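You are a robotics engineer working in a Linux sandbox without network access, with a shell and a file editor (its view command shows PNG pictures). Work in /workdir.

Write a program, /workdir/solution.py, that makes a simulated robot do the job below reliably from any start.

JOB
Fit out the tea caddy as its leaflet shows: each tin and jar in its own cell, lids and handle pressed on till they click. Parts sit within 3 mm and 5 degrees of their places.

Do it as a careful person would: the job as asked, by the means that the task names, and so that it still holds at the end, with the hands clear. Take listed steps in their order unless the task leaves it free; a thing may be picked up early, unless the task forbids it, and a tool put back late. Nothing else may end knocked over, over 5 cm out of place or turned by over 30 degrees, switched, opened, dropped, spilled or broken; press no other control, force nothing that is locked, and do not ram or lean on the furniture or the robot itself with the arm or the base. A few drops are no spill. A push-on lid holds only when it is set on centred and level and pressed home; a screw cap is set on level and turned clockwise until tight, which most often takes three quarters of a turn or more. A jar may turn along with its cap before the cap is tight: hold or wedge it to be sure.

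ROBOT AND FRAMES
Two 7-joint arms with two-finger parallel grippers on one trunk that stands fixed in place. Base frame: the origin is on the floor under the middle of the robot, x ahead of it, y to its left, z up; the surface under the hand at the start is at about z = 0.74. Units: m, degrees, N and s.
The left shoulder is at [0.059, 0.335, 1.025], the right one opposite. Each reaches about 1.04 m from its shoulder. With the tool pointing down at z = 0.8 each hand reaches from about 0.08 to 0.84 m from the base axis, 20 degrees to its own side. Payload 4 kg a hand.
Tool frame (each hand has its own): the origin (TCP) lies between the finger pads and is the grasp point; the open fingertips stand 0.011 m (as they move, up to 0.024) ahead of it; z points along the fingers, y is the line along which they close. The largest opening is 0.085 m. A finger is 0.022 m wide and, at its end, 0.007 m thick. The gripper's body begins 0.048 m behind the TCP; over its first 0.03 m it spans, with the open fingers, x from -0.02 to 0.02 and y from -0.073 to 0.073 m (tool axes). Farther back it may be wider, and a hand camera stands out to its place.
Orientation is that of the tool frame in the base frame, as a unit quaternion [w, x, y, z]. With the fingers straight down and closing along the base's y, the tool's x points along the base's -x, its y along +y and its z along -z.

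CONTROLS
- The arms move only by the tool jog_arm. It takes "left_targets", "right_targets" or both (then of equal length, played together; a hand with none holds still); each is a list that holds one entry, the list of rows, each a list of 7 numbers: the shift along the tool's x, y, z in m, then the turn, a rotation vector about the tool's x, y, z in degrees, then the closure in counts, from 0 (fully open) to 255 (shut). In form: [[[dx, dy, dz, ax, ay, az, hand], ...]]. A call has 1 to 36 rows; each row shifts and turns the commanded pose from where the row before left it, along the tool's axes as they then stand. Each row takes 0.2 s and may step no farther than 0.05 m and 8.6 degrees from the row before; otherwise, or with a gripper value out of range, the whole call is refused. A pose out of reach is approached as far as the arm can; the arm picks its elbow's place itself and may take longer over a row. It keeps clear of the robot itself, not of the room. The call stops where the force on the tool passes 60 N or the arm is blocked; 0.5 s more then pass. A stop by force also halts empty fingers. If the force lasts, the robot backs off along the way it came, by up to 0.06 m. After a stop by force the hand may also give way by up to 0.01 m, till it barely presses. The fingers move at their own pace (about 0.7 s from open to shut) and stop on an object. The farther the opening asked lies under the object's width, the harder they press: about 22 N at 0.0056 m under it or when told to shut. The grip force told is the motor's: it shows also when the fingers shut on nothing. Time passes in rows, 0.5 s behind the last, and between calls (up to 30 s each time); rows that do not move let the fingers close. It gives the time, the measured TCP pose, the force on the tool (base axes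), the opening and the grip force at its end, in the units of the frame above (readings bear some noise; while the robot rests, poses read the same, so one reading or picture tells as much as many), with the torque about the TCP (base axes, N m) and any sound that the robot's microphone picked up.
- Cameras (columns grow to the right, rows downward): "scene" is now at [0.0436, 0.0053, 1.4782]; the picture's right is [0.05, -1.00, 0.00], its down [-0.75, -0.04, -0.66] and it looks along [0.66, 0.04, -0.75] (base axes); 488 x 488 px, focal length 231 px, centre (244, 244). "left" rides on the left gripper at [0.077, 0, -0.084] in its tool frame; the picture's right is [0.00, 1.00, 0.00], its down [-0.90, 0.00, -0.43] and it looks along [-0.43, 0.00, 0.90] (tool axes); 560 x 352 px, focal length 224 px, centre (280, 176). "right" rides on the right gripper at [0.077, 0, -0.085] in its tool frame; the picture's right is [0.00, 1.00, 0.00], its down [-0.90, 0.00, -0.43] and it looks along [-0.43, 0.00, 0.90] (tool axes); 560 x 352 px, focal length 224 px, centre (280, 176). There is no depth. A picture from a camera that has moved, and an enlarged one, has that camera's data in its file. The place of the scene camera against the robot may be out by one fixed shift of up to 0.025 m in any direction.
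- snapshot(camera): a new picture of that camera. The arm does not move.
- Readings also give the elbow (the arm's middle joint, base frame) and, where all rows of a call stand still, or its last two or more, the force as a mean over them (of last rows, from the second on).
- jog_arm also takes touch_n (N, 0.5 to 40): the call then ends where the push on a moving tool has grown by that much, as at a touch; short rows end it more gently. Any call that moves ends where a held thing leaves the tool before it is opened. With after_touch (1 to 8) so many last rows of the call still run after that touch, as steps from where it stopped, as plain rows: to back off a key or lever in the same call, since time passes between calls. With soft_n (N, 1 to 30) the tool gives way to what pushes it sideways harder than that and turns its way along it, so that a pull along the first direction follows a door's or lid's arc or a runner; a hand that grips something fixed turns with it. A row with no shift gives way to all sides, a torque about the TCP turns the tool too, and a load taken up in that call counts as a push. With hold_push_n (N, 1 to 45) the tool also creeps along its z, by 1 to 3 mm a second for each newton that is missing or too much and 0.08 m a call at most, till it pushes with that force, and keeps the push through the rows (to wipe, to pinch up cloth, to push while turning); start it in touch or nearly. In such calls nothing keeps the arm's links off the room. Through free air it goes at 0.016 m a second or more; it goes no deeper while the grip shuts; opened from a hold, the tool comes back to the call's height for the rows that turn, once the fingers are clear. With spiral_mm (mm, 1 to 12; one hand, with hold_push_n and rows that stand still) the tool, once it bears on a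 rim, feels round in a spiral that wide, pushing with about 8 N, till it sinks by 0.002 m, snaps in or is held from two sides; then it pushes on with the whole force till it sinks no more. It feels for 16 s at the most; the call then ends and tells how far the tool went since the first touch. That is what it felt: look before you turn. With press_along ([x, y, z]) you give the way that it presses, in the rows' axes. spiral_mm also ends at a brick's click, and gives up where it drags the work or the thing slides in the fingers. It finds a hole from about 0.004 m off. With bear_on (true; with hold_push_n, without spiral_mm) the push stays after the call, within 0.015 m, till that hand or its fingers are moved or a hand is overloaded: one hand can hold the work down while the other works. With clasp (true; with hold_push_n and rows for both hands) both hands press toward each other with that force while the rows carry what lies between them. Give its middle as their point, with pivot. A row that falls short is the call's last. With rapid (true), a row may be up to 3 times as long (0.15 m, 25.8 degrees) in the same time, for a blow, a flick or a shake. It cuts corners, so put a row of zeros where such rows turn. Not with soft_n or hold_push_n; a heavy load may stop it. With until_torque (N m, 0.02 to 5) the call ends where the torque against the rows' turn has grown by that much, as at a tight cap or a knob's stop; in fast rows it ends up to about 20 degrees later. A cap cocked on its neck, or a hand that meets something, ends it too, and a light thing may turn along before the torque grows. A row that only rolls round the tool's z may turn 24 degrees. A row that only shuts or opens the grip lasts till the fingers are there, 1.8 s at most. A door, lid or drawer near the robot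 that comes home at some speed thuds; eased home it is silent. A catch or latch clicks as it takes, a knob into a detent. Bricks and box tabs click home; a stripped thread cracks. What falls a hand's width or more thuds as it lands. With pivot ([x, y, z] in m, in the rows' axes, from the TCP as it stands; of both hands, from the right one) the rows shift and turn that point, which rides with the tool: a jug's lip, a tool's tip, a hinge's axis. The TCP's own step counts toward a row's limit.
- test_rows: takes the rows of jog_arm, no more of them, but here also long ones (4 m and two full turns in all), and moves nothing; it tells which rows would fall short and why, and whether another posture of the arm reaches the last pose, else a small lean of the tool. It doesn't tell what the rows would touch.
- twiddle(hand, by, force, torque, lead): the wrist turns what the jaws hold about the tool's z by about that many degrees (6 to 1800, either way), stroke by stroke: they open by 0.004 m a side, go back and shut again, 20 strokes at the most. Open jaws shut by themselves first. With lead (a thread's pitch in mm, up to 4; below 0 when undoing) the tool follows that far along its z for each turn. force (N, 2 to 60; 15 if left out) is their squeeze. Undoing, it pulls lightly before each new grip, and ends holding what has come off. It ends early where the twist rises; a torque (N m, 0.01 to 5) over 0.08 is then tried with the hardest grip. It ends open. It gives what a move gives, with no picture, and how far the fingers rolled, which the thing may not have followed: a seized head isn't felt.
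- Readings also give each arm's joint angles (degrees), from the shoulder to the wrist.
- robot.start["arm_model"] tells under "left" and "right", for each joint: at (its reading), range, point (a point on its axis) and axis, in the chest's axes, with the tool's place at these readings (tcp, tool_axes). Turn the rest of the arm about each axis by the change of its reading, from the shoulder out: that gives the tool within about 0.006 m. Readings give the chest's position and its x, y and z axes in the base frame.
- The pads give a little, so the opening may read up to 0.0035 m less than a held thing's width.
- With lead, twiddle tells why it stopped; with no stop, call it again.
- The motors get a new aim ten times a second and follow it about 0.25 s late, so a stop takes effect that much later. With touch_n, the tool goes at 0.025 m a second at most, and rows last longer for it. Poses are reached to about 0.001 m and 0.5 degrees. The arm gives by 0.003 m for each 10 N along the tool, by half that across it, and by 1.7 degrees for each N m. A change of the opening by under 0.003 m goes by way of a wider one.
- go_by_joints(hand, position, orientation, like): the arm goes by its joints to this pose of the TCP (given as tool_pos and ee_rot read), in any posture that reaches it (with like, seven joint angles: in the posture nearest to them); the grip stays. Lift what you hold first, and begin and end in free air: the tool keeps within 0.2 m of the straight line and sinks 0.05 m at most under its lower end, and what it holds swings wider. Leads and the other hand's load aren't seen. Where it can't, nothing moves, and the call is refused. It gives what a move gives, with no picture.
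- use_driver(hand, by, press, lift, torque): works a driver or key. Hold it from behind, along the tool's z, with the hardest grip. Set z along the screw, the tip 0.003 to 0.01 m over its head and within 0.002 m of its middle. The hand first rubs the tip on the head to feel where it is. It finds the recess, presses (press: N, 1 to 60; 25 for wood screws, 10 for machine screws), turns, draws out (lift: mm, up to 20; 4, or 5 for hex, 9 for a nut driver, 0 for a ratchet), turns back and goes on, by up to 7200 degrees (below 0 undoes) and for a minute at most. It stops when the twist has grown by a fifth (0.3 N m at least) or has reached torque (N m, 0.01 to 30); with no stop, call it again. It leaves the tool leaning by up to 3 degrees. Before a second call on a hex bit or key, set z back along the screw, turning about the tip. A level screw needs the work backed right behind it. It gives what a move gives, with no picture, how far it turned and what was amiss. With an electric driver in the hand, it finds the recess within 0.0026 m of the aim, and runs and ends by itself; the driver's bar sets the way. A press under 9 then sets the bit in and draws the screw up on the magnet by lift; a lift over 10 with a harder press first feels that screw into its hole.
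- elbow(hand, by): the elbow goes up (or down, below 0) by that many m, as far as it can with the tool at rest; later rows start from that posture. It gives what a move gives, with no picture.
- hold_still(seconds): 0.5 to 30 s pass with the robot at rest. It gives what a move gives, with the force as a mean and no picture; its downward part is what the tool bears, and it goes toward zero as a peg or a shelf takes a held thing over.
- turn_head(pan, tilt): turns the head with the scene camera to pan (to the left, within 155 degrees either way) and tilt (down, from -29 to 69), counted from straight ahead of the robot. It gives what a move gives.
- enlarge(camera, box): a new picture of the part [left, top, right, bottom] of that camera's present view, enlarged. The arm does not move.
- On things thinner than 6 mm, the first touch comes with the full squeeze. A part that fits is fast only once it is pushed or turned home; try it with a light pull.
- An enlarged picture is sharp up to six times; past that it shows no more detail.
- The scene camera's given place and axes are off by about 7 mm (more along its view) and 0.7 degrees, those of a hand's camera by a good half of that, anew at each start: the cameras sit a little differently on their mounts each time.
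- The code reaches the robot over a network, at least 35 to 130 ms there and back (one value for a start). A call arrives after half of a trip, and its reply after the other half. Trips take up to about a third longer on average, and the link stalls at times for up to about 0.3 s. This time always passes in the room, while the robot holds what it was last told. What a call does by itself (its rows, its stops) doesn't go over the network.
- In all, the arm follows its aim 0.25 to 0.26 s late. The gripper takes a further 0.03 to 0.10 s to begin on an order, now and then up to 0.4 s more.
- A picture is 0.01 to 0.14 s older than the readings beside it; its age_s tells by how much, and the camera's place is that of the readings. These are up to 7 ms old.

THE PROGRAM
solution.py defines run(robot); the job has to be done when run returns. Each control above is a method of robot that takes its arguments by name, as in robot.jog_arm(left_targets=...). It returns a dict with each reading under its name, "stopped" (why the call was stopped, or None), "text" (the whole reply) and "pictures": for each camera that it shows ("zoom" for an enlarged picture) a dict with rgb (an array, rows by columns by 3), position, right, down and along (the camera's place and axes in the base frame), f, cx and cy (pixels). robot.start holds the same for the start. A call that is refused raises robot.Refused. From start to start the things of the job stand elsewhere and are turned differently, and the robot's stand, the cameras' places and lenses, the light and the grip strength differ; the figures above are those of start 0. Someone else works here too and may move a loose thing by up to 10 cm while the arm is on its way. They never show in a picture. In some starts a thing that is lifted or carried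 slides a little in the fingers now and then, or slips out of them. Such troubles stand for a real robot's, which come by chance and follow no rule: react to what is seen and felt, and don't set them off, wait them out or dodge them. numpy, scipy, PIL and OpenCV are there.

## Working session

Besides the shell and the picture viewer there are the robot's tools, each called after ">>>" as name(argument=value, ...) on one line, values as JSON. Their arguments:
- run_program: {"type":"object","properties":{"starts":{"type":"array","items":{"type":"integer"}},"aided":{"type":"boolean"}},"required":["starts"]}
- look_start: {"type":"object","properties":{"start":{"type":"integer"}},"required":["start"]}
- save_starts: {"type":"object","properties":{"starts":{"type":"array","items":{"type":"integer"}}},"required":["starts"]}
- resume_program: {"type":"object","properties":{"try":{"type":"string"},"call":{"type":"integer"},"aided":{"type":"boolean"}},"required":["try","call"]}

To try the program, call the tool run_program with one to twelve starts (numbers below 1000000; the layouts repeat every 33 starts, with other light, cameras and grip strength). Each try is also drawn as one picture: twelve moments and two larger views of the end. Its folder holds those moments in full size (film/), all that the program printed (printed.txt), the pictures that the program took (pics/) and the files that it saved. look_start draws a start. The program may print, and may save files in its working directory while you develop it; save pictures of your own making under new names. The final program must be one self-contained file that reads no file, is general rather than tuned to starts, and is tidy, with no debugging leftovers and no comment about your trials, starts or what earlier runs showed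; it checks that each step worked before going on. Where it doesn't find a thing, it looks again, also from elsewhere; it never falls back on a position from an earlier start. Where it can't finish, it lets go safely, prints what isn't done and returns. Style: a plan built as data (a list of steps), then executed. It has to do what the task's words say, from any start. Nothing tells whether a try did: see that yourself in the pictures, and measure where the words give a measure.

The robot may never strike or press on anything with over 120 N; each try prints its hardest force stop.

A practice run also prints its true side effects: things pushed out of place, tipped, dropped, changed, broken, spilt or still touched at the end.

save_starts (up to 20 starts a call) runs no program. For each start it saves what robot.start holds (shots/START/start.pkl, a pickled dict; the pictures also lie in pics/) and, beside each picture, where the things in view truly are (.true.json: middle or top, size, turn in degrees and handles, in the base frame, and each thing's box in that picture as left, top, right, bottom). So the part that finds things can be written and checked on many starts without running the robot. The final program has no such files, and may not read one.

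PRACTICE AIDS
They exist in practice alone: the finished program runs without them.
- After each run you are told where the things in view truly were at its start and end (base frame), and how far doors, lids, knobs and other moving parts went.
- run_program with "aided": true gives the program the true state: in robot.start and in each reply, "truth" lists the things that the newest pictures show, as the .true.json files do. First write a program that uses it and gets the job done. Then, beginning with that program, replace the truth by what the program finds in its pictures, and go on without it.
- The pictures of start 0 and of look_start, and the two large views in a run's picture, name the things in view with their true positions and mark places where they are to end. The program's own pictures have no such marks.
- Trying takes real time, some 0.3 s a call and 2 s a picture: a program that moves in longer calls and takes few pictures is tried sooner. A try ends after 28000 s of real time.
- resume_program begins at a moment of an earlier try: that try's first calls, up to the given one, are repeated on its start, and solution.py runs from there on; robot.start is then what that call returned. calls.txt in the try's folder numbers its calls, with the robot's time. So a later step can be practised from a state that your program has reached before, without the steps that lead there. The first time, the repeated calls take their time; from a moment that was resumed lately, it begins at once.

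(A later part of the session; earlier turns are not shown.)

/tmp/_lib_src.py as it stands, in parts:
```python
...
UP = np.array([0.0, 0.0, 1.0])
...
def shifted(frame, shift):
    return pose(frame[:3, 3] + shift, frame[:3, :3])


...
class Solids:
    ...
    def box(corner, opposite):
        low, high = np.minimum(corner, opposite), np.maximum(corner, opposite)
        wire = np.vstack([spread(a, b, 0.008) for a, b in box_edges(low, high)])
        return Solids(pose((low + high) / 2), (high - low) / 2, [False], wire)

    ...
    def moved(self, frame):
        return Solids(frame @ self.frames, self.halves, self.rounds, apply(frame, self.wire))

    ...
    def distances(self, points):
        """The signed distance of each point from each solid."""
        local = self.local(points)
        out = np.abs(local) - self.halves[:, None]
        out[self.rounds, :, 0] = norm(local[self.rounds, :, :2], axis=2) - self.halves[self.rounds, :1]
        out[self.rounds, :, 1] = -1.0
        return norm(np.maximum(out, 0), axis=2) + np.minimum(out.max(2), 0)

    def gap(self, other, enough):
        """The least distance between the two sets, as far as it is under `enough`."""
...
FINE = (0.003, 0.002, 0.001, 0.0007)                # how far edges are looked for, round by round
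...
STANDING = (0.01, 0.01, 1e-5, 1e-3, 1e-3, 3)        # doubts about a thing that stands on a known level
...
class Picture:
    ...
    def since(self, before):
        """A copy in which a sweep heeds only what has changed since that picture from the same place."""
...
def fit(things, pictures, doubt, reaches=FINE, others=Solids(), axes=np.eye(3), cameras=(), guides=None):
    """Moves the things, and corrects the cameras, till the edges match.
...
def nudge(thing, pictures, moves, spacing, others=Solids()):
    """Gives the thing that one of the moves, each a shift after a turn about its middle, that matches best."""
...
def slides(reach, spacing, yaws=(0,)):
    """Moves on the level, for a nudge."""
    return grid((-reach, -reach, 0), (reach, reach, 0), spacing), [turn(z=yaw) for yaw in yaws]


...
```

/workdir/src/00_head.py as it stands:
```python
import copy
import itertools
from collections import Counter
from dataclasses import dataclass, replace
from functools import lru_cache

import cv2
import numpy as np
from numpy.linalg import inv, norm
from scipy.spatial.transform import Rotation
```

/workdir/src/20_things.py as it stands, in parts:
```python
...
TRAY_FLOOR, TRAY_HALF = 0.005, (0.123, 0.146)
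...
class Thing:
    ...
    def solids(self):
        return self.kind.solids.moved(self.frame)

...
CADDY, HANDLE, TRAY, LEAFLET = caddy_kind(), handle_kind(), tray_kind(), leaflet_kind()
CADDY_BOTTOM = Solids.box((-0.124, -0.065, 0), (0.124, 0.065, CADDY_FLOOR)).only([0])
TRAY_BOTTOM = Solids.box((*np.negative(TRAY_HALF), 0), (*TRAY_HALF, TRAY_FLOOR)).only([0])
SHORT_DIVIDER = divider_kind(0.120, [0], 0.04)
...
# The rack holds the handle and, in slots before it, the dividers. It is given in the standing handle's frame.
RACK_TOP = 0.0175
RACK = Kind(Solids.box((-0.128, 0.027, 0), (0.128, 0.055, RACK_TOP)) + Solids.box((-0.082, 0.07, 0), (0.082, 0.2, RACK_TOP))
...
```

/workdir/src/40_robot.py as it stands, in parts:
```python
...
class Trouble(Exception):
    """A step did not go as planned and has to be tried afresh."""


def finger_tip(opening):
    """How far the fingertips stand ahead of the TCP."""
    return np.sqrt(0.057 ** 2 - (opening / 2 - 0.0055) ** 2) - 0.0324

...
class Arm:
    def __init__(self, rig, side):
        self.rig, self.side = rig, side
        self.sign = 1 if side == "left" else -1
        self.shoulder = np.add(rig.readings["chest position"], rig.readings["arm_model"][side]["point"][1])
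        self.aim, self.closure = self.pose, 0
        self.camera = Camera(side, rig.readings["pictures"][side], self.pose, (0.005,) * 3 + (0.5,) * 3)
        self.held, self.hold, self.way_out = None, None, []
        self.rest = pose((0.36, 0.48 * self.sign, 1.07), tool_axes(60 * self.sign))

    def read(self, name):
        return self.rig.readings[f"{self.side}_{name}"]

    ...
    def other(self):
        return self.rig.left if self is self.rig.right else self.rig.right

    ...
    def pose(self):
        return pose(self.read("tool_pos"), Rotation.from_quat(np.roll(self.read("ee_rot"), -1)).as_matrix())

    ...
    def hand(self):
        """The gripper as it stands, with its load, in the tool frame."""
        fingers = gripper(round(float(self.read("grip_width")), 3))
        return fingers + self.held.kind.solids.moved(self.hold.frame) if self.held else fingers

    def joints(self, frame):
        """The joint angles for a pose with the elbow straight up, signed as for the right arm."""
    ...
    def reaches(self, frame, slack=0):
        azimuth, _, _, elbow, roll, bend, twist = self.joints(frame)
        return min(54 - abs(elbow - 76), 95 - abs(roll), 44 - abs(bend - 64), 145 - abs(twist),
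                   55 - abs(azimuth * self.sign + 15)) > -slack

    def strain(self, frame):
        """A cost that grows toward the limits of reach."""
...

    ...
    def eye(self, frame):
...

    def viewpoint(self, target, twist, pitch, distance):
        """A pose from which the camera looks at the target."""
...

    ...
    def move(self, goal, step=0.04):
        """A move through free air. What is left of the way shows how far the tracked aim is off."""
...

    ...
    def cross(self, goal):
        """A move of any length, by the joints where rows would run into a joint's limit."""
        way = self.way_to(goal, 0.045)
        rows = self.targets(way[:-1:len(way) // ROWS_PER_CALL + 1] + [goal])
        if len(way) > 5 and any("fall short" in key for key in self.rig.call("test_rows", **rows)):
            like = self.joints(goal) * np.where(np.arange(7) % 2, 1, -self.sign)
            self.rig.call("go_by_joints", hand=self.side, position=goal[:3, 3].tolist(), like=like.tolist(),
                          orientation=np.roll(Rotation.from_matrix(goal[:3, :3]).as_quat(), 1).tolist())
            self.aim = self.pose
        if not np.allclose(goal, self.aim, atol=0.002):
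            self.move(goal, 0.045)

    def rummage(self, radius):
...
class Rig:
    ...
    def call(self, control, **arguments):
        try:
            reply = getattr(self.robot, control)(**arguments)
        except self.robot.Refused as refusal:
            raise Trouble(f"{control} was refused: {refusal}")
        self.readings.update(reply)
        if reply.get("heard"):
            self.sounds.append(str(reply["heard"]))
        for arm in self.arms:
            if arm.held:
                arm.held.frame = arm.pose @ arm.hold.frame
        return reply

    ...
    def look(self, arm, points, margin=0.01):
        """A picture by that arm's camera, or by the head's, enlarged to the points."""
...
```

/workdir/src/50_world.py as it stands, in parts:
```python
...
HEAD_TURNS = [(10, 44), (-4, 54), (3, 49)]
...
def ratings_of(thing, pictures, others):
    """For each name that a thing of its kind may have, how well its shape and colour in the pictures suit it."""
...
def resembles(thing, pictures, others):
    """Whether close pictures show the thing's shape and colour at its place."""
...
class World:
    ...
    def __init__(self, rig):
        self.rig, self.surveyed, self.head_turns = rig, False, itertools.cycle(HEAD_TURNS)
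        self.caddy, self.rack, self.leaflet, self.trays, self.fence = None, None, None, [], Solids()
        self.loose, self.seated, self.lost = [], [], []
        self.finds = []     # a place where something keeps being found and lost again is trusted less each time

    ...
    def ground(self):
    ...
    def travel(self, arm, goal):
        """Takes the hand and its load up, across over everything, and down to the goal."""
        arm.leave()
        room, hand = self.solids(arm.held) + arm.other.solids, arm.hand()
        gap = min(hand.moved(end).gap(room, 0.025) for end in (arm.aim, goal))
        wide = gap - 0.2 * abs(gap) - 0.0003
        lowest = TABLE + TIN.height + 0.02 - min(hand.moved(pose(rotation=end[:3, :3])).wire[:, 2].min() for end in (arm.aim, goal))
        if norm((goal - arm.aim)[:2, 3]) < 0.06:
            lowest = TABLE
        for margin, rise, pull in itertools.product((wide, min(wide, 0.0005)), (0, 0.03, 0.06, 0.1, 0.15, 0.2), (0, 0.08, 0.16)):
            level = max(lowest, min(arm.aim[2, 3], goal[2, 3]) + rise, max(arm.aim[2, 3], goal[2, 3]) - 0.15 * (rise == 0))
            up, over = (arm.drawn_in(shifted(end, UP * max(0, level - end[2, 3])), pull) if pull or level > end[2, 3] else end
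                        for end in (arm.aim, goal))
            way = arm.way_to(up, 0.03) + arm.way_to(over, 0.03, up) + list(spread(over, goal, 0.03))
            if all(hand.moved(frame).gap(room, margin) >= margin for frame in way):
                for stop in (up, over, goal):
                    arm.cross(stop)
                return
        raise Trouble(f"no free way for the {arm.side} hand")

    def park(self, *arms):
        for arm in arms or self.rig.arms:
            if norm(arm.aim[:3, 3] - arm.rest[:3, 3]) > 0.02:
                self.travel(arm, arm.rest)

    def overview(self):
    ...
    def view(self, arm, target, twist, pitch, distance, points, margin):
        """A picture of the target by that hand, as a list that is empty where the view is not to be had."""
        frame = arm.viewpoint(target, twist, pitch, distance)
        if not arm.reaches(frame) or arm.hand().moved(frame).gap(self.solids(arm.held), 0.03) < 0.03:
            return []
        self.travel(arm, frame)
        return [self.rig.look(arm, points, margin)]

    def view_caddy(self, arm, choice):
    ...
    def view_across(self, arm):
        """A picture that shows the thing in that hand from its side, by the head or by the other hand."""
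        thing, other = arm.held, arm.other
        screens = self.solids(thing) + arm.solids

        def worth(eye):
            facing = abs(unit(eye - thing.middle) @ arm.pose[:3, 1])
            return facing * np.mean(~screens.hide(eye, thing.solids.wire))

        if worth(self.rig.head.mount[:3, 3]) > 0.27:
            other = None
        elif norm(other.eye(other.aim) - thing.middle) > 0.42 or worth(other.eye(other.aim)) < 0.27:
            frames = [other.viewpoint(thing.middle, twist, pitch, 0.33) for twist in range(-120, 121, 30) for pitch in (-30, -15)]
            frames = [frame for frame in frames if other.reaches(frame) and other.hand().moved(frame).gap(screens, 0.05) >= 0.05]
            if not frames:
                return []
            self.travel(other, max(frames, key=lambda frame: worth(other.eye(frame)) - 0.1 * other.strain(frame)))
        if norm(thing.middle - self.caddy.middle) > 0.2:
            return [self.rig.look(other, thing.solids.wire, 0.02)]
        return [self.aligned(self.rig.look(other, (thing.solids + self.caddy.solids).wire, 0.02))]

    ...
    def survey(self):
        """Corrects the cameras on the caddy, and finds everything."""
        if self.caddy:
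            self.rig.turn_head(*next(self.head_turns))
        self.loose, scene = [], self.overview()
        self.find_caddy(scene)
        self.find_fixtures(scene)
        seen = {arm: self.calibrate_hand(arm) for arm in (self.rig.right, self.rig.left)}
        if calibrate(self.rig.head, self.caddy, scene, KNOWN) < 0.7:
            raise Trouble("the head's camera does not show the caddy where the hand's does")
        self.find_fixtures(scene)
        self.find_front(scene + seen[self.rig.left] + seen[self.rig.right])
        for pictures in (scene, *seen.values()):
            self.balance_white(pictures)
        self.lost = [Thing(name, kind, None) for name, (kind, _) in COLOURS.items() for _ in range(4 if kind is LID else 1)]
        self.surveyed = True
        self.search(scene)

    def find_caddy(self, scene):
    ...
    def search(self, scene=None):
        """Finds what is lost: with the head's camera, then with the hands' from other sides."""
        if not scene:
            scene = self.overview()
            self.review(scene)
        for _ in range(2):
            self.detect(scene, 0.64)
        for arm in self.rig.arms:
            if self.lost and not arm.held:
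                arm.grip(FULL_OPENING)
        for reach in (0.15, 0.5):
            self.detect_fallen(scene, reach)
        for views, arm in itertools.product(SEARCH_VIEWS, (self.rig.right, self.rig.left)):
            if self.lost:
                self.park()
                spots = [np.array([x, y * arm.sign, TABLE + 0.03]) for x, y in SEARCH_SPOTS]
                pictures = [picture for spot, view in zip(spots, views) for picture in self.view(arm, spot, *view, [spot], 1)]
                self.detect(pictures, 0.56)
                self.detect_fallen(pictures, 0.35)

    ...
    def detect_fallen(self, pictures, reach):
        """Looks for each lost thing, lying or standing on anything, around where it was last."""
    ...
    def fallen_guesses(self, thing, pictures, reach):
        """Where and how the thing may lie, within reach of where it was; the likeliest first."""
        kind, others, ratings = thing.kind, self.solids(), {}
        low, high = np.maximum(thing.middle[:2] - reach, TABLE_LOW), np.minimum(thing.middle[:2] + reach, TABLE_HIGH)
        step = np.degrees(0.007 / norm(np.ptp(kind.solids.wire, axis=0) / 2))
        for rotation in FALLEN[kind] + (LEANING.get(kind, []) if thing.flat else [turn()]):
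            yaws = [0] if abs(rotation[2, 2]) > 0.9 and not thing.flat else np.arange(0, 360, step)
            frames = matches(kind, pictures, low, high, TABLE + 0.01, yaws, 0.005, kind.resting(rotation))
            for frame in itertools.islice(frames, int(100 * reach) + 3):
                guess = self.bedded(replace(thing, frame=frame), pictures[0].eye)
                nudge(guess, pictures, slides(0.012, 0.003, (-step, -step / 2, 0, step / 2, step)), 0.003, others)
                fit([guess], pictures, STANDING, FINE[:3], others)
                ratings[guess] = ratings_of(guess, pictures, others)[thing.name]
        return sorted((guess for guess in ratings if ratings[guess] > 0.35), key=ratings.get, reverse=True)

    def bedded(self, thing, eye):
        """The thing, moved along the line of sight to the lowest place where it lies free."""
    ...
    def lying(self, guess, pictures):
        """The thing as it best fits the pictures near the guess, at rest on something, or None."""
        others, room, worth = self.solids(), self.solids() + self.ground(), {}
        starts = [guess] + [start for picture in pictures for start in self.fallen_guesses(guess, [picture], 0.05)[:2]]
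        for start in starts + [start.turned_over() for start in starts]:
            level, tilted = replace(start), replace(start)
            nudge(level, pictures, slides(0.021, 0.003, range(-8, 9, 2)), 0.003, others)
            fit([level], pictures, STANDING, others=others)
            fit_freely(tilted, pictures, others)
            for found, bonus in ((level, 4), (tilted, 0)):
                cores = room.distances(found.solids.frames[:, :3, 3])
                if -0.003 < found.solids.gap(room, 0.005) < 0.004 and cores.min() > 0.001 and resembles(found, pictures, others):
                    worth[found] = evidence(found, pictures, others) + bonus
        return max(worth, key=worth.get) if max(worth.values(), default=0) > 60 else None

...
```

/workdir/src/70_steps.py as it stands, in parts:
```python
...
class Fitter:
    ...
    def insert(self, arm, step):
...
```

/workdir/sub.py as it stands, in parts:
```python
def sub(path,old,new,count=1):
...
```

```bash
cd /workdir && cat src/70_steps.py; cat mk.sh dev/rec.py dev/drop.py dev/_cfg.py; cat bench.py t39.py t40.py t19.py
```

```text
# ---------------------------------------------------------------- the job

@dataclass(eq=False)
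class Step:
    part: str
    place: np.ndarray   # the part's frame in the caddy's
    onto: str = ""      # the tin that a lid goes on

    def __str__(self):
        return f"{self.part} on the {self.onto}" if self.onto else self.part


TEAS, PANTRY = ("black tea", "green tea", "mint tea", "lemon tea"), ("coffee", "cocoa", "sugar", "honey")
COLUMNS, BACK_ROW, FRONT_ROW = (np.arange(4) - 1.5) * CELL_PITCH, CELL_PITCH / 2, -CELL_PITCH / 2
LID_SEAT, HANDLE_SEAT = 0.082, 0.023

PLAN = [
    *(Step("short divider", upright((x, 0, CADDY_FLOOR), 90)) for x in (-CELL_PITCH, 0, CELL_PITCH)),
    Step("long divider", upright((0, 0, CADDY_FLOOR))),
    *(Step(tea, upright((x, BACK_ROW, CADDY_FLOOR))) for tea, x in zip(TEAS, COLUMNS)),
    *(Step("lid", upright((x, BACK_ROW, LID_SEAT)), tea) for tea, x in zip(TEAS, COLUMNS)),
    *(Step(jar, upright((x, FRONT_ROW, CADDY_FLOOR))) for jar, x in zip(PANTRY, COLUMNS)),
    Step("handle", upright((0, 0, HANDLE_SEAT))),
]
ATTEMPTS = 8            # at any one step
CENTRED = 0.0008        # a round part is let go of this near to its cell's middle
OFF_CENTRE = 0.0021     # and is centred again where it is seen farther off than this
OFF_PLACE = 0.003       # the same, after several attempts or once the handle is in the way
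RISEN = 0.005           # a flat part that is seen this far over its seat is set in again


class Fitter:
    """Carries out the steps."""

    def __init__(self, robot):
        self.rig = Rig(robot)
        self.world = World(self.rig)
        self.handler = Handler(self.world)
        self.done = {}      # the steps that are done, with the part that each has left in the caddy
        self.attempts = Counter()

    def pending(self):
        return [step for step in PLAN if step not in self.done]

    def base(self, step):
        """The thing that the step's part goes into or onto."""
        return next((thing for thing in self.world.seated if thing.name == step.onto), self.world.caddy)

    def goal(self, step):
        goal = self.world.caddy.frame @ step.place
        return shifted(goal, (self.base(step).middle - goal[:3, 3]) * (1, 1, 0)) if step.onto else goal

    def carry_out(self, step):
        arm = self.handler.fetch(step.part, self.goal(step))
        self.insert(arm, step)
        self.inspect(arm)

    def take_stock(self, arm):
        """Notes where the hand has stopped, and whether it has lost its load."""
        arm.aim = arm.pose
        if arm.held and arm.empty:
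            self.world.lost.append(arm.held)
            arm.held = None
            arm.grip(arm.read("grip_width") + 0.007)

    def recover(self):
        """Takes the hands out of the way, and sees where everything is now."""
        for arm in self.rig.arms:
            self.take_stock(arm)
        self.world.search()

    def withdraw(self):
        """Sets down what is still held, on a free spot or else straight below, and takes the hands clear."""
        for arm, action in itertools.product(self.rig.arms, (self.handler.put_aside, self.handler.let_down, self.world.park)):
            try:
                self.take_stock(arm)
                if arm.held or action == self.world.park:
                    action(arm)
            except Trouble as trouble:
                print(trouble)

    # ---- setting in

    def insert(self, arm, step):
        thing, goal = arm.held, self.goal(step)
        self.rig.sounds.clear()
        in_cell = not thing.flat and not step.onto and norm((thing.frame - goal)[:3, 3]) < 0.008
        if not in_cell and not self.bring_home(arm, step):
            raise Trouble(f"the {thing.name} does not go home")
        if not thing.flat:
            self.centre(arm, self.world.caddy.frame @ step.place)
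        if step.onto:
            self.base(step).kind, self.done[step] = LIDDED_TIN, None
        else:
            thing.frame, self.done[step] = self.goal(step), thing
            self.world.seated.append(thing)
        self.handler.release(arm)

    def bring_home(self, arm, step):
        """Carries the held part over its place, lines it up and pushes it in. Tells whether it is home."""
        entry = HANDLING[arm.held.kind].entry
        tool = self.handler.tool_for(arm, self.goal(step))
        self.world.travel(arm, arm.drawn_in(shifted(tool, UP * (entry + 0.07))))
        tool = self.line_up(arm, step, tool, check_base=bool(step.onto))
        for failures in range(4):
            self.world.travel(arm, shifted(tool, UP * (entry + 0.012)))
            tool = self.line_up(arm, step, tool, closely=failures > 1)
            arm.way_out = [shifted(tool, UP * (entry + 0.012))]
            if self.enter(arm, tool) and self.press(arm, tool):
                return True
        return False

    def line_up(self, arm, step, tool, check_base=False, closely=False):
        """Looks at the place and at the held part. Gives the tool's pose at which the part is home."""
        world = self.world
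        pictures = [self.rig.look(arm, world.caddy.solids.wire)]
        if not world.measure(world.caddy, pictures):
            pictures = [self.rig.look(None, world.caddy.solids.wire)]
            world.check_caddy(pictures)
        if check_base and world.measure(self.base(step), pictures) is False:
            raise Trouble(f"the {step.onto} is not in its cell")
        self.handler.check_hold(arm, closely)
        return self.handler.tool_for(arm, self.goal(step), tool)

    @staticmethod
    def enter(arm, tool):
        """Feels the held part into its opening. Tells whether it is in."""
        entry = HANDLING[arm.held.kind].entry
        guided = tool[2, 3] + min(entry, CADDY_RIM - CADDY_FLOOR) - 0.005
        for _ in range(2):
            arm.move(shifted(tool, UP * (entry + 0.004)), 0.01)
        while arm.pose[2, 3] > guided and arm.lower(guided - 0.002, 2):
            stuck = arm.pose[2, 3]
            if stuck > guided:
                arm.rummage(0.002)
            if arm.pose[2, 3] > max(guided, stuck - 0.002):
                return False
        return True

    def press(self, arm, tool):
        """Pushes the held part to the end of its way. Tells whether it is home."""
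        handling, seat = HANDLING[arm.held.kind], tool[2, 3]
        for force in (handling.force, 1.5 * handling.force):
            arm.lower(seat - 0.015, force)
            if self.rig.clicks() if handling.clicks else abs(arm.pose[2, 3] - seat) < 0.003:
                return True
        return False

    @staticmethod
    def centre(arm, place):
        """Shifts a round part, just off the floor, to the middle of its cell."""
        tool = shifted(arm.pose, (place - arm.held.frame)[:3, 3] * (1, 1, 0) + UP * 0.001)
        for _ in range(5):
            if norm((place - arm.held.frame)[:2, 3]) > CENTRED:
                arm.move(tool)

    # ---- checking

    def inspect(self, arm):
        """Measures the parts in the caddy. The steps of those that sit badly in two views are to be done again."""
        world, steps = self.world, [step for step in PLAN if self.done.get(step)]
        hidden = [step for step in steps[:-1] if self.done[step].flat and any(not thing.flat for thing in world.seated)]
        misses = {step: [] for step in reversed(steps) if step not in hidden}
        for choice in range(2):
            pictures = world.view_caddy(arm, choice) if misses else []
            world.check_caddy(pictures)
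            for step in list(misses) if pictures else ():
                misses[step] += self.miss(step, pictures)
                if misses[step] and norm(np.mean(misses[step], 0)) < 1:
                    del misses[step]
        for step, seen in misses.items():
            print(f"the {step} does not sit well and is set in again")
            world.seated.remove(self.done[step])
            (world.loose if seen else world.lost).append(self.done.pop(step))

    def miss(self, step, pictures):
        """How far the step's part is seen off its place, in shares of what is allowed; as a list, empty where it is gone."""
        thing, goal = self.done[step], self.goal(step)
        if thing.flat:
            found = self.world.measure_in_plane(thing, pictures, goal[:3, :3])
            miss = UP * max(0, (thing.solids.wire - apply(goal, thing.kind.solids.wire))[:, 2].max()) / RISEN
            thing.frame = goal if miss[2] < 1 else thing.frame
        else:
            found = self.world.measure(thing, pictures)
            miss = (thing.frame - goal)[:3, 3] / (OFF_CENTRE if self.pending() and self.attempts[step] < 4 else OFF_PLACE)
        return [] if found is False else [miss]


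def run(robot):
    fitter, troubled = Fitter(robot), False
    while fitter.pending() and fitter.attempts[fitter.pending()[0]] < ATTEMPTS:
        step = fitter.pending()[0]
        fitter.attempts[step] += 1
        try:
            if not fitter.world.surveyed:
                fitter.world.survey()
            elif troubled:
                fitter.recover()
            troubled = False
            fitter.carry_out(step)
        except Exception as trouble:    # whatever went wrong, the next attempt begins with a fresh look
            print(f"{step}: {trouble}")
            troubled = True
    fitter.withdraw()
    print("Not done: " + ", ".join(map(str, fitter.pending())) if fitter.pending() else "The caddy is fitted out.")
#!/bin/sh
cd /workdir; cat src/*.py dev/rec.py $@ > solution.py; python -c "import ast;ast.parse(open('solution.py').read())"; python -m pyflakes solution.py 2>/dev/null | head


# ---- development wrapper
import pickle, time as _time, os as _os, traceback as _tb, builtins as _b
LOG=open('log.txt','w')
np.set_printoptions(precision=1,suppress=True,linewidth=200)
def log(*a): _b.print(*a,file=LOG,flush=True)
def print(*a):
    log('PRINT',*a); e=__import__('sys').exc_info()[1]
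    if e is not None and not isinstance(e,Trouble): log(_tb.format_exc())
class Recorder:
    def __init__(s,robot):
        s.robot=robot; s.start=robot.start; s.Refused=robot.Refused; s.n=0; s.f=open('calls.pkl','wb'); s.dump('start',{},robot.start); s.truth=None; s.t=0
    def dump(s,name,kw,r):
        if isinstance(r,dict):
            r=dict(r); r['pictures']={k:{a:b for a,b in v.items() if a!='rgb'} for k,v in (r.get('pictures') or {}).items()}
        pickle.dump((s.n,name,kw,r),s.f); s.f.flush()
    def __getattr__(s,name):
        def f(**kw):
            s.n+=1
            try: r=getattr(s.robot,name)(**kw)
            except s.Refused as e:
                s.dump(name,kw,str(e)); log(s.n,name,'REFUSED',e); raise
            s.truth=r.get('truth') or s.truth; s.t=r.get('time_s',s.t)
            s.dump(name,kw,r); describe(s.n,name,kw,r); return r
        return f
def describe(n,name,kw,r):
    side='left' if 'left_targets' in kw else 'right' if 'right_targets' in kw else kw.get('hand')
    extra={k:str(v)[:150] for k,v in r.items() if not k.startswith(('left_','right_','chest','head','time_s','text','pictures','truth','left joints','right joints','stopped','stops')) and v and 'of its own' not in k}
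    opt={k:v for k,v in kw.items() if k in('touch_n','hold_push_n','camera','soft_n')}
    if name=='test_rows':
        if any('short' in k for k in extra): log(n,name,extra)
    elif side: log(n,r.get('time_s'),name[:3],side[0],len(kw.get(side+'_targets',[[]])[0]),opt or '',r[side+'_tool_pos'],'F',r[side+'_force'],'w',r[side+'_grip_width'],(r['stopped'] or '')[28:70],extra or '')
    else: log(n,name,opt,extra or '')
REC=None
def vs_truth(t):
    tr=[x for x in (REC.truth or []) if isinstance(x,dict) and (t.name in x['name'])and 'centre' in x]
    if not tr or t.frame is None: return ''
    x=min(tr,key=lambda x:norm(x['centre']-t.middle))
    return f"err {(t.middle-x['centre'])*1000} yaw {0 if t.kind.bands else wrap(2*(bearing(t.frame[:,0])-x['yaw']))/2:.1f} lean {lean(t.frame):.1f}/{x['tilt']}"
_measure=World.measure
_support=support; SUP=[]
def support(*a,**k):
    r=_support(*a,**k); SUP.append(round(float(r),2)); return r
def measure(self,thing,pictures,*a,**k):
    f=thing.frame; m=thing.middle; SUP.clear(); r=_measure(self,thing,pictures,*a,**k)
    held=any(arm.held is thing for arm in self.rig.arms)
    log('   M','held' if held else '',thing.name,r,SUP,'d',(thing.middle-m)*1000,turn_vector(thing.frame@inv(f)),vs_truth(thing)); return r
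World.measure=measure
def logged(name):
    old=getattr(World,name)
    def f(self,*a):
        before=list(self.lost); t0=_time.process_time(); old(self,*a)
        if before: log('   D',name,[(t.name,(t.middle*1000).round().tolist(),round(lean(t.frame)),vs_truth(t)) for t in before if t not in self.lost],'lost',[t.name for t in self.lost],'cpu',round(_time.process_time()-t0))
    setattr(World,name,f)
logged('detect'); logged('detect_fallen')
_ex=World.examine
def examine(self,guess):
    log('   EXAMINE',guess.name,guess.middle*1000,round(lean(guess.frame)),vs_truth(guess)); SUP.clear(); r=_ex(self,guess); log('   EXAMINED',*((r.middle*1000,round(lean(r.frame)),vs_truth(r)) if r else ('None',)),'cpu',round(_time.process_time())); return r
World.examine=examine
def hlog(name):
    old=getattr(Handler,name)
    def f(self,*a):
        g=a[-1]; t=inv(g.hold.frame); log('   >>',name,g.arm.side,'cost',round(g.cost,1),'pinch',g.hold.pinch*1000,'tool z in part',t[:3,2].round(2).tolist(),'at',g.tool[:3,3]*1000,'cpu',round(_time.process_time())); return old(self,*a)
    setattr(Handler,name,f)
for _n in ('pick','put_down','hand_over'): hlog(_n)
KINDS=dict(RACK=RACK,LEAFLET=LEAFLET,CADDY=CADDY,HANDLE=HANDLE,TRAY=TRAY,SHORT_DIVIDER=SHORT_DIVIDER,LONG_DIVIDER=LONG_DIVIDER,TIN=TIN,LIDDED_TIN=LIDDED_TIN,JAR=JAR,LID=LID)
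def freeze(x):
    if isinstance(x,Thing): return ('T',x.name,next(k for k,v in KINDS.items() if v is x.kind),x.frame)
    if isinstance(x,Solids): return ('S',vars(x))
    return [freeze(y) for y in x] if isinstance(x,list) else x
def thaw(x):
    if isinstance(x,tuple) and x[0]=='T': return Thing(x[1],KINDS[x[2]],x[3])
    if isinstance(x,tuple) and x[0]=='S': return Solids(**x[1])
    return [thaw(y) for y in x] if isinstance(x,list) else x
def save_state(f):
    st=dict(world={k:freeze(v) for k,v in vars(f.world).items() if k not in('rig','head_turns')},cams=[(c.correction,c.white) for c in (f.rig.left.camera,f.rig.right.camera,f.rig.head)],arms=[(a.aim,a.closure,freeze(a.held),a.hold and vars(a.hold),a.way_out) for a in f.rig.arms],done={PLAN.index(s):t and f.world.seated.index(t) for s,t in f.done.items()})
    pickle.dump(st,open(f'state{REC.n}.pkl','wb'))
_carry=Fitter.carry_out
def carry(self,step):
    k=[s is step for s in PLAN].index(True); save_state(self); log(f'== STEP {k} {step.part} call {REC.n} t {REC.t} cpu {_time.process_time():.0f}'); return _carry(self,step)
Fitter.carry_out=carry
_rec=Fitter.recover
def recover(self):
    save_state(self); log(f'== RECOVER call {REC.n}'); return _rec(self)
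Fitter.recover=recover
_ti=Trouble.__init__
def ti(self,*a): log('!! TROUBLE',*a); _ti(self,*a)
Trouble.__init__=ti
_centre=Fitter.inspect
def inspect(self,arm):
    _centre(self,arm); log('   OFF',' '.join(f"{t.name[:5]} {norm((t.frame-self.goal(s))[:3,3])*1000:.1f}" for s,t in self.done.items() if t and not t.flat))
Fitter.inspect=inspect
_press=Fitter.press
def press(self,arm,tool):
    r=_press(self,arm,tool); log('   PRESS',arm.held.name,r,((arm.pose-tool)[:3,3]*1000),self.rig.sounds); return r
Fitter.press=press
RESUME=None
_fi=Fitter.__init__
def fi(self,robot):
    if not RESUME: return _fi(self,robot)
    start,now,st=pickle.loads(__import__('base64').b64decode(RESUME)); mine=robot.start
    for v in start['pictures'].values(): v['rgb']=np.zeros(v['shape'],np.uint8)
    robot.start=start; _fi(self,robot); self.rig.readings.update(now); self.rig.readings.update(mine)
    for k,v in st['world'].items(): setattr(self.world,k,thaw(v))
    self.world.surveyed=True
    for c,(a,b) in zip((self.rig.left.camera,self.rig.right.camera,self.rig.head),st['cams']): c.correction,c.white=a,b
    for a,x in zip(self.rig.arms,st['arms']): a.aim,a.closure,a.held,a.hold,a.way_out=x[0],x[1],thaw(x[2]),x[3] and Hold(**x[3]),x[4]
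    self.done={PLAN[k]:None if v is None else self.world.seated[v] for k,v in st['done'].items()}
Fitter.__init__=fi
_run=run
def run(robot):
    global REC
    REC=Recorder(robot); t0=_time.time()
    try: _run(REC)
    except Exception as e: log(_tb.format_exc()); _b.print('EXC',str(e)[:80])
    log('== END',REC.n,REC.t,'cpu',round(_time.process_time()),'real',round(_time.time()-t0),'MB',__import__('resource').getrusage(0).ru_maxrss//1000)

# ---- development: let parts fall on purpose
DROP_PARTS=None; DROP_ROWS=(5,24); DROP_SHARE=1.0; SKIP=()
_rng=None; _due={}; _dropped=set(); _cur=[None]
_targets=Arm.targets; _follow=Arm.follow; _pick=Handler.pick
def pick(self,thing,grasp):
    global _rng
    if _rng is None: _rng=np.random.default_rng(int(abs(self.rig.robot.start['right_tool_pos'][0])*1e4)+int(self.world.caddy.frame[0,3]*1e6))
    _pick(self,thing,grasp); _due.clear()
    if _cur[0] not in _dropped and (DROP_PARTS is None or _cur[0] in DROP_PARTS) and _rng.random()<DROP_SHARE:
        _due[grasp.arm]=int(_rng.integers(*DROP_ROWS))
Handler.pick=pick
def follow(self,way,**o):
    self._inject=None
    if self in _due and self.held and not o and len(way)<=37:
        n=len(way)-1
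        if _due[self]<n:
            k=_due.pop(self); _dropped.add(_cur[0]); log('   DROP',self.held.name,'foot',(way[k]@self.hold.frame)[:3,3]*1000)
            cut=way[:k+4]; cut=cut+[cut[-1]]*(k+4-len(cut)); self._inject=k
            self.rig.call('jog_arm',**self.targets(cut)); self._inject=None; self.aim=self.pose
            return _follow(self,[self.aim]*2)
        _due[self]-=n
    elif o: _due.pop(self,None)
    return _follow(self,way,**o)
def targets(self,way):
    t=_targets(self,way); k=getattr(self,'_inject',None)
    if k is not None:
        for row in t[self.side+'_targets'][0][k:]: row[6]=int(np.interp(self.hold.width+.012,[0,0.0185,0.049,0.0686,FULL_OPENING],[255,200,110,50,0]))
    return t
Arm.follow=follow; Arm.targets=targets
def _run(robot):
    f=Fitter(robot); attempts=f.attempts; troubled=False; failed=[]
    for k in SKIP: f.done[PLAN[k]]=None
    while f.pending():
        step=f.pending()[0]; k=_cur[0]=PLAN.index(step); attempts[step]+=1
        if attempts[step]>5 or (step.onto and f.base(step) is f.world.caddy):
            log('!! GIVE UP',k,step); failed.append(k); f.done[step]=None
            if not f.world.surveyed: break
            try:
                f.withdraw()
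                if any(a.held for a in f.rig.arms): break
            except Exception: log(_tb.format_exc())
            f.world.lost.clear(); continue
        try:
            if not f.world.surveyed: f.world.survey()
            elif troubled: f.recover()
            troubled=False; f.carry_out(step)
        except Trouble as t: print(f'{step}: {t}'); troubled=True
    f.withdraw(); print('FAILED',failed)
DROP_SHARE=0.33; DROP_ROWS=(3,20)
"""recorded drops: cases() yields (run, call, world, P, lost thing, true centre, scene, first scene)"""
from t19 import *
def scene_calls(C,n):
    out=[]
    for k,nm,kw,r in C[n+1:]:
        if nm=='enlarge' and kw['camera']=='scene': out.append(k)
        elif out: break
    return out
def cases(prefixes,only=None):
    for run in sorted(os.path.basename(d) for p in prefixes for d in glob.glob(f'runs/{p}*')):
        L=open(f'runs/{run}/log.txt').read().split('\n'); C=None
        for i,l in enumerate(L):
            if l.startswith('== RECOVER') and 'slipped' in L[i-1]:
                n=int(l.split()[-1])
                if only and f'{run}:{n}' not in only: continue
                C=C or calls('runs/'+run); w,P=world_at(run,n); sc=scene_calls(C,n)
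                if len(sc)!=6 or not w.was_held or w.lost: continue
                t=w.was_held[0]; known=[x.middle for x in w.loose+w.seated]+[apply(x.frame,UP*.08) for x in w.seated if x.kind is LIDDED_TIN]
                T={tuple(x['centre']):x for k in sc for x in C[k][3].get('truth') or [] if isinstance(x,dict) and 'centre' in x and t.name in x['name']}
                T=[x for x in T.values() if min(norm(np.subtract(x['centre'],m)) for m in known)>.012]
                if not T: continue
                x=min(T,key=lambda x:norm(x['centre']-t.middle))
                yield run,n,w,P,t,x,sc,scene_calls(C,0)
# rank of the true place among the head's guesses, plain and muted
from bench import *
import time
part,parts=map(int,sys.argv[1:3]); modes=sys.argv[3]
for i,(run,n,w,P,t,x,sc,first) in enumerate(cases(['018','019','02'])):
    if i%parts!=part: continue
    c=np.array(x['centre']); plain=x['tilt']<3 and c[2]-t.kind.height/2<.7475
    if plain and not t.flat or (t.flat and x['tilt']<3 and c[2]<.768 and c[2]>.764): continue
    scene=[P[k] for k in sc]; w.lost=[t]; out=[]; t0=time.process_time()
    for m in modes:
        pics=scene if m=='p' else [p.since(P[k]) for p,k in zip(scene,first)]; res=[]
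        for reach in (.15,.5):
            g=w.fallen_guesses(t,pics,reach); ap=[a for k,a in enumerate(g) if all(norm(a.middle-o.middle)>.05 for o in g[:k])]
            r=next((k for k,a in enumerate(ap) if norm(a.middle-c)<.05),None); res.append('-' if r is None else f'{r}({norm(ap[r].middle-c)*1000:.0f})')
            if r is not None and r<3: break
        out.append(m+' '+','.join(res))
    print(run[1:3]+'_'+run[9:],n,t.name[:5],x['tilt'],f'z{c[2]:.3f}',f'd{norm((c-t.middle)[:2])*1000:.0f}',*out,flush=True)
# show the head's guesses for a case
from bench import *
ims=[]
for run,n,w,P,t,x,sc,first in cases([a.split(':')[0] for a in sys.argv[1:]],sys.argv[1:]):
    c=np.array(x['centre']); pics=[P[k].since(P[f]) for k,f in zip(sc,first)]; w.lost=[t]
    g=w.fallen_guesses(t,pics,.15 if norm((c-t.middle)[:2])<.15 else .5); ap=[a for k,a in enumerate(g) if all(norm(a.middle-o.middle)>.05 for o in g[:k])]
    p=min(pics,key=lambda p:norm(p.project(c)-p.size/2)); o=w.solids()
    print(run,n,[(round(lean(a.frame)),round(norm(a.middle-c)*1000),round(support(a,pics,o),2),round(ratings_of(a,pics,o)[t.name],2)) for a in g[:6]])
    u=p.project(c).astype(int); box=lambda im:cv2.getRectSubPix(im,(320,320),(float(u[0]*1.5),float(u[1]*1.5)))
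    a=box(draw(p,ap[:2],1.5)); m=box(cv2.resize((p.rgb[:,:,::-1]*p.heed[...,None]).astype(np.uint8),None,fx=1.5,fy=1.5)); ims.append(np.vstack([a,m]))
cv2.imwrite('v/a.png',np.hstack(ims))
from t14 import *
def world_at(run,n):
    """world from the saved state at call n"""
    rig,P=pictures('runs/'+run); st=pickle.load(open(f'runs/{run}/state{n}.pkl','rb'))
    for c,(a,b) in zip((rig.left.camera,rig.right.camera,rig.head),st['cams']): c.correction,c.white=a,b
    def thaw(x):
        if isinstance(x,tuple) and x[0]=='T': return Thing(x[1],globals()[x[2]],x[3])
        if isinstance(x,tuple) and x[0]=='S': return Solids(**x[1])
        return [thaw(y) for y in x] if isinstance(x,list) else x
    w=World(rig)
    for k,v in st['world'].items(): setattr(w,k,thaw(v))
    w.was_held=[thaw(a[2]) for a in st['arms'] if a[2]]
    return w,P
def states(run): return sorted(int(f.split('state')[1][:-4]) for f in glob.glob(f'runs/{run}/state*.pkl'))
```

```bash
cd /workdir && cp -r src old/src_pre24 && cat > /tmp/e1.py <<'EOF'
import sys; sys.path.insert(0,'/workdir')
from sub import sub
sub('src/00_head.py',"from collections import Counter\n","from collections import Counter\nfrom contextlib import suppress\n")
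sub('src/20_things.py',"Solids.box((-0.124, -0.065, 0), (0.124","Solids.box((-0.124, -0.065, -0.1), (0.124")
sub('src/20_things.py',"Solids.box((*np.negative(TRAY_HALF), 0), (*TRAY","Solids.box((*np.negative(TRAY_HALF), -0.1), (*TRAY")
sub('src/20_things.py',"RACK_TOP = 0.0175","RACK_TOP = 0.016")
sub('src/40_robot.py','''    """A step did not go as planned and has to be tried afresh."""
''','''    """A step did not go as planned and has to be tried afresh."""


class NoWay(Trouble):
    """A move was not begun, as there is no way for it."""
''')
sub('src/40_robot.py','raise Trouble(f"{control} was refused: {refusal}")','raise NoWay(f"{control} was refused: {refusal}")')
sub('src/40_robot.py',"pose((0.36, 0.48 * self.sign, 1.07)","pose((0.45, 0.48 * self.sign, 1.07)")
sub('src/40_robot.py','''            like = self.joints(goal) * np.where(np.arange(7) % 2, 1, -self.sign)
            self.rig.call("go_by_joints", hand=self.side, position=goal[:3, 3].tolist(), like=like.tolist(),
                          orientation=np.roll(Rotation.from_matrix(goal[:3, :3]).as_quat(), 1).tolist())
            self.aim = self.pose
        if not np.allclose(goal, self.aim, atol=0.002):
            self.move(goal, 0.045)
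''','''            self.go_by_joints(goal)
        if not np.allclose(goal, self.aim, atol=0.002):
            self.move(goal, 0.045)

    def go_by_joints(self, goal):
        """A move that ends with the elbow straight up."""
        like = self.joints(goal) * np.where(np.arange(7) % 2, 1, -self.sign)
        self.rig.call("go_by_joints", hand=self.side, position=goal[:3, 3].tolist(), like=like.tolist(),
                      orientation=np.roll(Rotation.from_matrix(goal[:3, :3]).as_quat(), 1).tolist())
        self.aim = self.pose
''')
sub('src/50_world.py','''        raise Trouble(f"no free way for the {arm.side} hand")

    def park(self, *arms):
        for arm in arms or self.rig.arms:
            if norm(arm.aim[:3, 3] - arm.rest[:3, 3]) > 0.02:
                self.travel(arm, arm.rest)
''','''        raise NoWay(f"no free way for the {arm.side} hand")

    def travel_to_any(self, arm, goals, margin):
        """Takes the hand to the first of the goals that is free and has a way to it. Tells whether there is one."""
        room = self.solids(arm.held) + arm.other.solids
        for goal in goals:
            if arm.reaches(goal) and arm.hand().moved(goal).gap(room, margin) >= margin:
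                with suppress(NoWay):
                    self.travel(arm, goal)
                    return True
        return False

    def park(self, *arms):
        """Takes the hands to their places of rest, where an upper arm that has come to lean backward is set right."""
        for arm in arms or self.rig.arms:
            if norm(arm.aim[:3, 3] - arm.rest[:3, 3]) > 0.02:
                self.travel(arm, arm.rest)
                if arm.read("joint angles")[1] < 0:
                    with suppress(NoWay):
                        arm.go_by_joints(arm.rest)
''')
sub('src/50_world.py','''        frame = arm.viewpoint(target, twist, pitch, distance)
        if not arm.reaches(frame) or arm.hand().moved(frame).gap(self.solids(arm.held), 0.03) < 0.03:
            return []
        self.travel(arm, frame)
        return [self.rig.look(arm, points, margin)]
''','''        there = self.travel_to_any(arm, [arm.viewpoint(target, twist, pitch, distance)], 0.03)
        return [self.rig.look(arm, points, margin)] if there else []
''')
sub('src/50_world.py','''            frames = [frame for frame in frames if other.reaches(frame) and other.hand().moved(frame).gap(screens, 0.05) >= 0.05]
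            if not frames:
                return []
            self.travel(other, max(frames, key=lambda frame: worth(other.eye(frame)) - 0.1 * other.strain(frame)))
''','''            frames.sort(key=lambda frame: 0.1 * other.strain(frame) - worth(other.eye(frame)))
            if not self.travel_to_any(other, frames, 0.05):
                return []
''')
sub('src/50_world.py','''        self.surveyed = True
        self.search(scene)
''','''        self.first_scene = scene
        self.search(scene)
''')
sub('src/50_world.py',"self.rig, self.surveyed, self.head_turns = rig, False, itertools.cycle(HEAD_TURNS)","self.rig, self.first_scene, self.head_turns = rig, None, itertools.cycle(HEAD_TURNS)")
sub('src/70_steps.py',"if not fitter.world.surveyed:","if not fitter.world.first_scene:")
sub('src/50_world.py','''        for reach in (0.15, 0.5):
            self.detect_fallen(scene, reach)
''','''        news = [picture.since(before) for picture, before in zip(scene, self.first_scene)]
        for pictures, reach in ((news, 0.15), (news, 0.5), (scene, 0.15)):
            self.detect_fallen(pictures, reach)
''')
sub('src/50_world.py','''        kind, others, ratings = thing.kind, self.solids(), {}
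''','''        kind, others, guesses, ratings = thing.kind, self.solids(), [self.sunk(thing)], {}
''')
sub('src/50_world.py','''            for frame in itertools.islice(frames, int(100 * reach) + 3):
                guess = self.bedded(replace(thing, frame=frame), pictures[0].eye)
                nudge(guess, pictures, slides(0.012, 0.003, (-step, -step / 2, 0, step / 2, step)), 0.003, others)
                fit([guess], pictures, STANDING, FINE[:3], others)
                ratings[guess] = ratings_of(guess, pictures, others)[thing.name]
        return sorted((guess for guess in ratings if ratings[guess] > 0.35), key=ratings.get, reverse=True)
''','''            guesses += [self.bedded(replace(thing, frame=frame), pictures[0].eye) for frame in itertools.islice(frames, int(100 * reach) + 3)]
        for guess in guesses:
            nudge(guess, pictures, slides(0.012, 0.003, (-step, -step / 2, 0, step / 2, step)), 0.003, others)
            fit([guess], pictures, STANDING, FINE[:3], others)
            ratings[guess] = ratings_of(guess, pictures, others)[thing.name]
        return sorted((guess for guess in guesses if ratings[guess] > 0.35), key=ratings.get, reverse=True)

    def sunk(self, thing):
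        """The thing, let straight down till it meets something."""
        room, sunk = self.solids() + self.ground(), replace(thing)
        while sunk.solids.gap(room, 0.001) > 0:
            sunk.frame = shifted(sunk.frame, -0.002 * UP)
        return sunk
''')
sub('src/50_world.py','''                cores = room.distances(found.solids.frames[:, :3, 3])
                if -0.003 < found.solids.gap(room, 0.005) < 0.004 and cores.min() > 0.001 and resembles(found, pictures, others):
''','''                if abs(found.solids.gap(room, 0.005)) < 0.004 and resembles(found, pictures, others):
''')
sub('dev/rec.py',"if k not in('rig','head_turns')}","if k not in('rig','head_turns','first_scene')}")
sub('dev/rec.py',"    self.world.surveyed=True\n","    self.world.first_scene=FIRST(self) if FIRST else [1]\n")
sub('dev/rec.py',"RESUME=None\n","RESUME=None; FIRST=None\n")
EOF
python /tmp/e1.py; sed -i 's/f.world.surveyed/f.world.first_scene/g' dev/drop.py; grep -n surveyed *.py dev/*.py src/*.py | grep -v '^solution' | head; cat lib.py t14.py | head -80; cat res.py; nproc
```

```text
t30.py:39:    f=Fitter(RP); w=true_world(s); w.rig=f.rig; f.world=w; f.handler=Handler(w); w.surveyed=True; out=[]
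"""offline access to the source parts and to recorded runs"""
import glob,pickle,os,json,sys
_src=''.join(open(f).read() for f in sorted(glob.glob('/workdir/src/*.py')))
open('/tmp/_lib_src.py','w').write(_src)
exec(compile(_src,'/tmp/_lib_src.py','exec'))
from mont import mont
np.set_printoptions(precision=4,suppress=True,linewidth=170)
def rundir(r): return r if os.path.isdir(str(r)) else glob.glob(f'/workdir/runs/{int(r):03d}_*')[0]
def calls(r):
    d=rundir(r); f=open(d+'/calls.pkl','rb'); out=[]
    while True:
        try: out.append(pickle.load(f))
        except EOFError: return out
@lru_cache(None)
def picfiles(d):
    ns=[n for n,name,kw,r in calls(d)[1:] if isinstance(r,dict) and r['pictures']]
    fs=sorted((f for f in glob.glob(d+'/pics/*.png') if not os.path.basename(f).startswith('000_')),key=lambda f:int(os.path.basename(f).split('_')[0]))
    if len(fs)!=len(ns): print('picture count mismatch',len(fs),len(ns))
    return dict(zip(ns,fs))
def with_rgb(d,n,r):
    r=dict(r); r['pictures']={k:dict(v,rgb=cv2.imread(picfiles(d)[n] if n else f'{d}/pics/000_{k}.png')[:,:,::-1].copy()) for k,v in r['pictures'].items()}; return r
class Done(BaseException): pass
class Replay:
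    class Refused(Exception): pass
    def __init__(s,r,stop=None):
        s.d=rundir(r); s.c=calls(r); s.n=0; s.stop=stop; s.start=with_rgb(s.d,0,s.c[0][3])
    def __getattr__(s,name):
        def f(**kw):
            s.n+=1
            if s.n>=len(s.c) or (s.stop and s.n>s.stop): raise Done('end')
            n,nm,k,r=s.c[s.n]
            if nm!=name and {nm,name}!={'snapshot','enlarge'}: raise Done(f'diverged at {n}: {nm} vs {name}')
            if isinstance(r,str): raise s.Refused(r)
            return with_rgb(s.d,n,r)
        return f
class Lazy:
    def __init__(s): s.src={}; s.cache={}
    def __getitem__(s,n):
        if n not in s.cache:
            if len(s.cache)>24: s.cache.pop(next(iter(s.cache)))
            d,rep,cam,arms,tool=s.src[n]; p=s.cache[n]=Picture(*with_rgb(d,n,rep)['pictures'].values(),cam,arms); p.tool=tool; p.n=n
        return s.cache[n]
    def __iter__(s): return iter(s.src)
    def __contains__(s,n): return n in s.src
    def items(s,lo=0,hi=1e9): return ((n,s[n]) for n in s.src if lo<=n<=hi)
def pictures(r):
    """rig and {call: Picture}"""
    rp=Replay(r); rig=Rig(rp); P=Lazy()
    for n,name,kw,rep in rp.c[1:]:
        if isinstance(rep,str): continue
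        rig.readings.update(rep)
        if name in('snapshot','enlarge'):
            cam={'left':rig.left.camera,'right':rig.right.camera,'scene':rig.head}[kw['camera']]
            P.src[n]=(rp.d,rep,cam,join(a.solids for a in rig.arms),{a.side:a.pose for a in rig.arms})
    return rig,P
def draw(p,things=(),scale=1,others=Solids(),gamma=1,arms=False,label=None,dots=True):
    im=np.uint8((p.rgb[:,:,::-1]/255)**gamma*255); im=cv2.resize(im,None,fx=scale,fy=scale,interpolation=cv2.INTER_CUBIC)
    def dot(u,c):
        u=np.rint((u+.5)*scale-.5).astype(int)
        if 0<=u[0]<im.shape[1] and 0<=u[1]<im.shape[0]: im[u[1]:u[1]+1+(scale>1.5),u[0]:u[0]+1+(scale>1.5)]=c
    for t in things:
        pts,_=t.kind.edges(apply(inv(t.frame),p.eye)); W=apply(t.frame,pts); W=W[p.shows(W,others+join([Solids()]+[o.solids for o in things if o is not t]),t.solids)]
        for u in p.project(W): dot(u,(0,255,0))
        if label and len(W): cv2.putText(im,t.name[:7],tuple(int(x) for x in p.project(t.middle)*scale),0,.4,(255,0,255))
    if arms:
        W=p.arms.wire; W=W[apply(inv(p.frame),W)[:,2]>.01]
        for u in p.project(W): dot(u,(255,255,0))
    cv2.putText(im,str(getattr(p,'n','')),(3,16),0,.55,(255,255,0),1)
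    return im

def rectify(p,o,ex,ey,w,h,res,gamma=.7):
    xs=(np.arange(int(w/res))+.5)*res-w/2; ys=(np.arange(int(h/res))+.5)*res-h/2
    X=np.array(o)+xs[None,:,None]*np.array(ex)-ys[:,None,None]*np.array(ey)
    u=p.project(X).astype(np.float32)
    return np.uint8((cv2.remap(p.rgb,u[...,0],u[...,1],cv2.INTER_CUBIC)[:,:,::-1].clip(0,255)/255)**gamma*255).copy()

def truth(s):
    out={}
    for cam in ('scene','left','right'):
        t=json.load(open(f'/workdir/shots/{s%33}/pics/000_{cam}.true.json')); t=t if isinstance(t,list) else t['things']
# res.py RUN CALL : build solution.py for resuming at a saved step
from lib import *
import base64,subprocess
run,n=sys.argv[1],int(sys.argv[2]); c=calls('runs/'+run); st=pickle.load(open(f'runs/{run}/state{n}.pkl','rb'))
base=[l for l in open(f'runs/{run}/solution.py') if l.startswith("RESUME='")]
if base: start,now,_=pickle.loads(base64.b64decode(base[0].split("'")[1]))
else:
    start=dict(c[0][3]); start.pop('truth',None); now={}
    for k,v in start['pictures'].items(): v['shape']=cv2.imread(f'runs/{run}/pics/000_{k}.png').shape
for _,_,_,r in c[1:n+1]:
    if isinstance(r,dict): now.update({k:v for k,v in r.items() if k.startswith(('left_','right_'))})
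open('dev/_res.py','w').write("RESUME='"+base64.b64encode(pickle.dumps((start,now,st))).decode()+"'\n")
subprocess.run(['./mk.sh','dev/_res.py']+sys.argv[3:])
2
```

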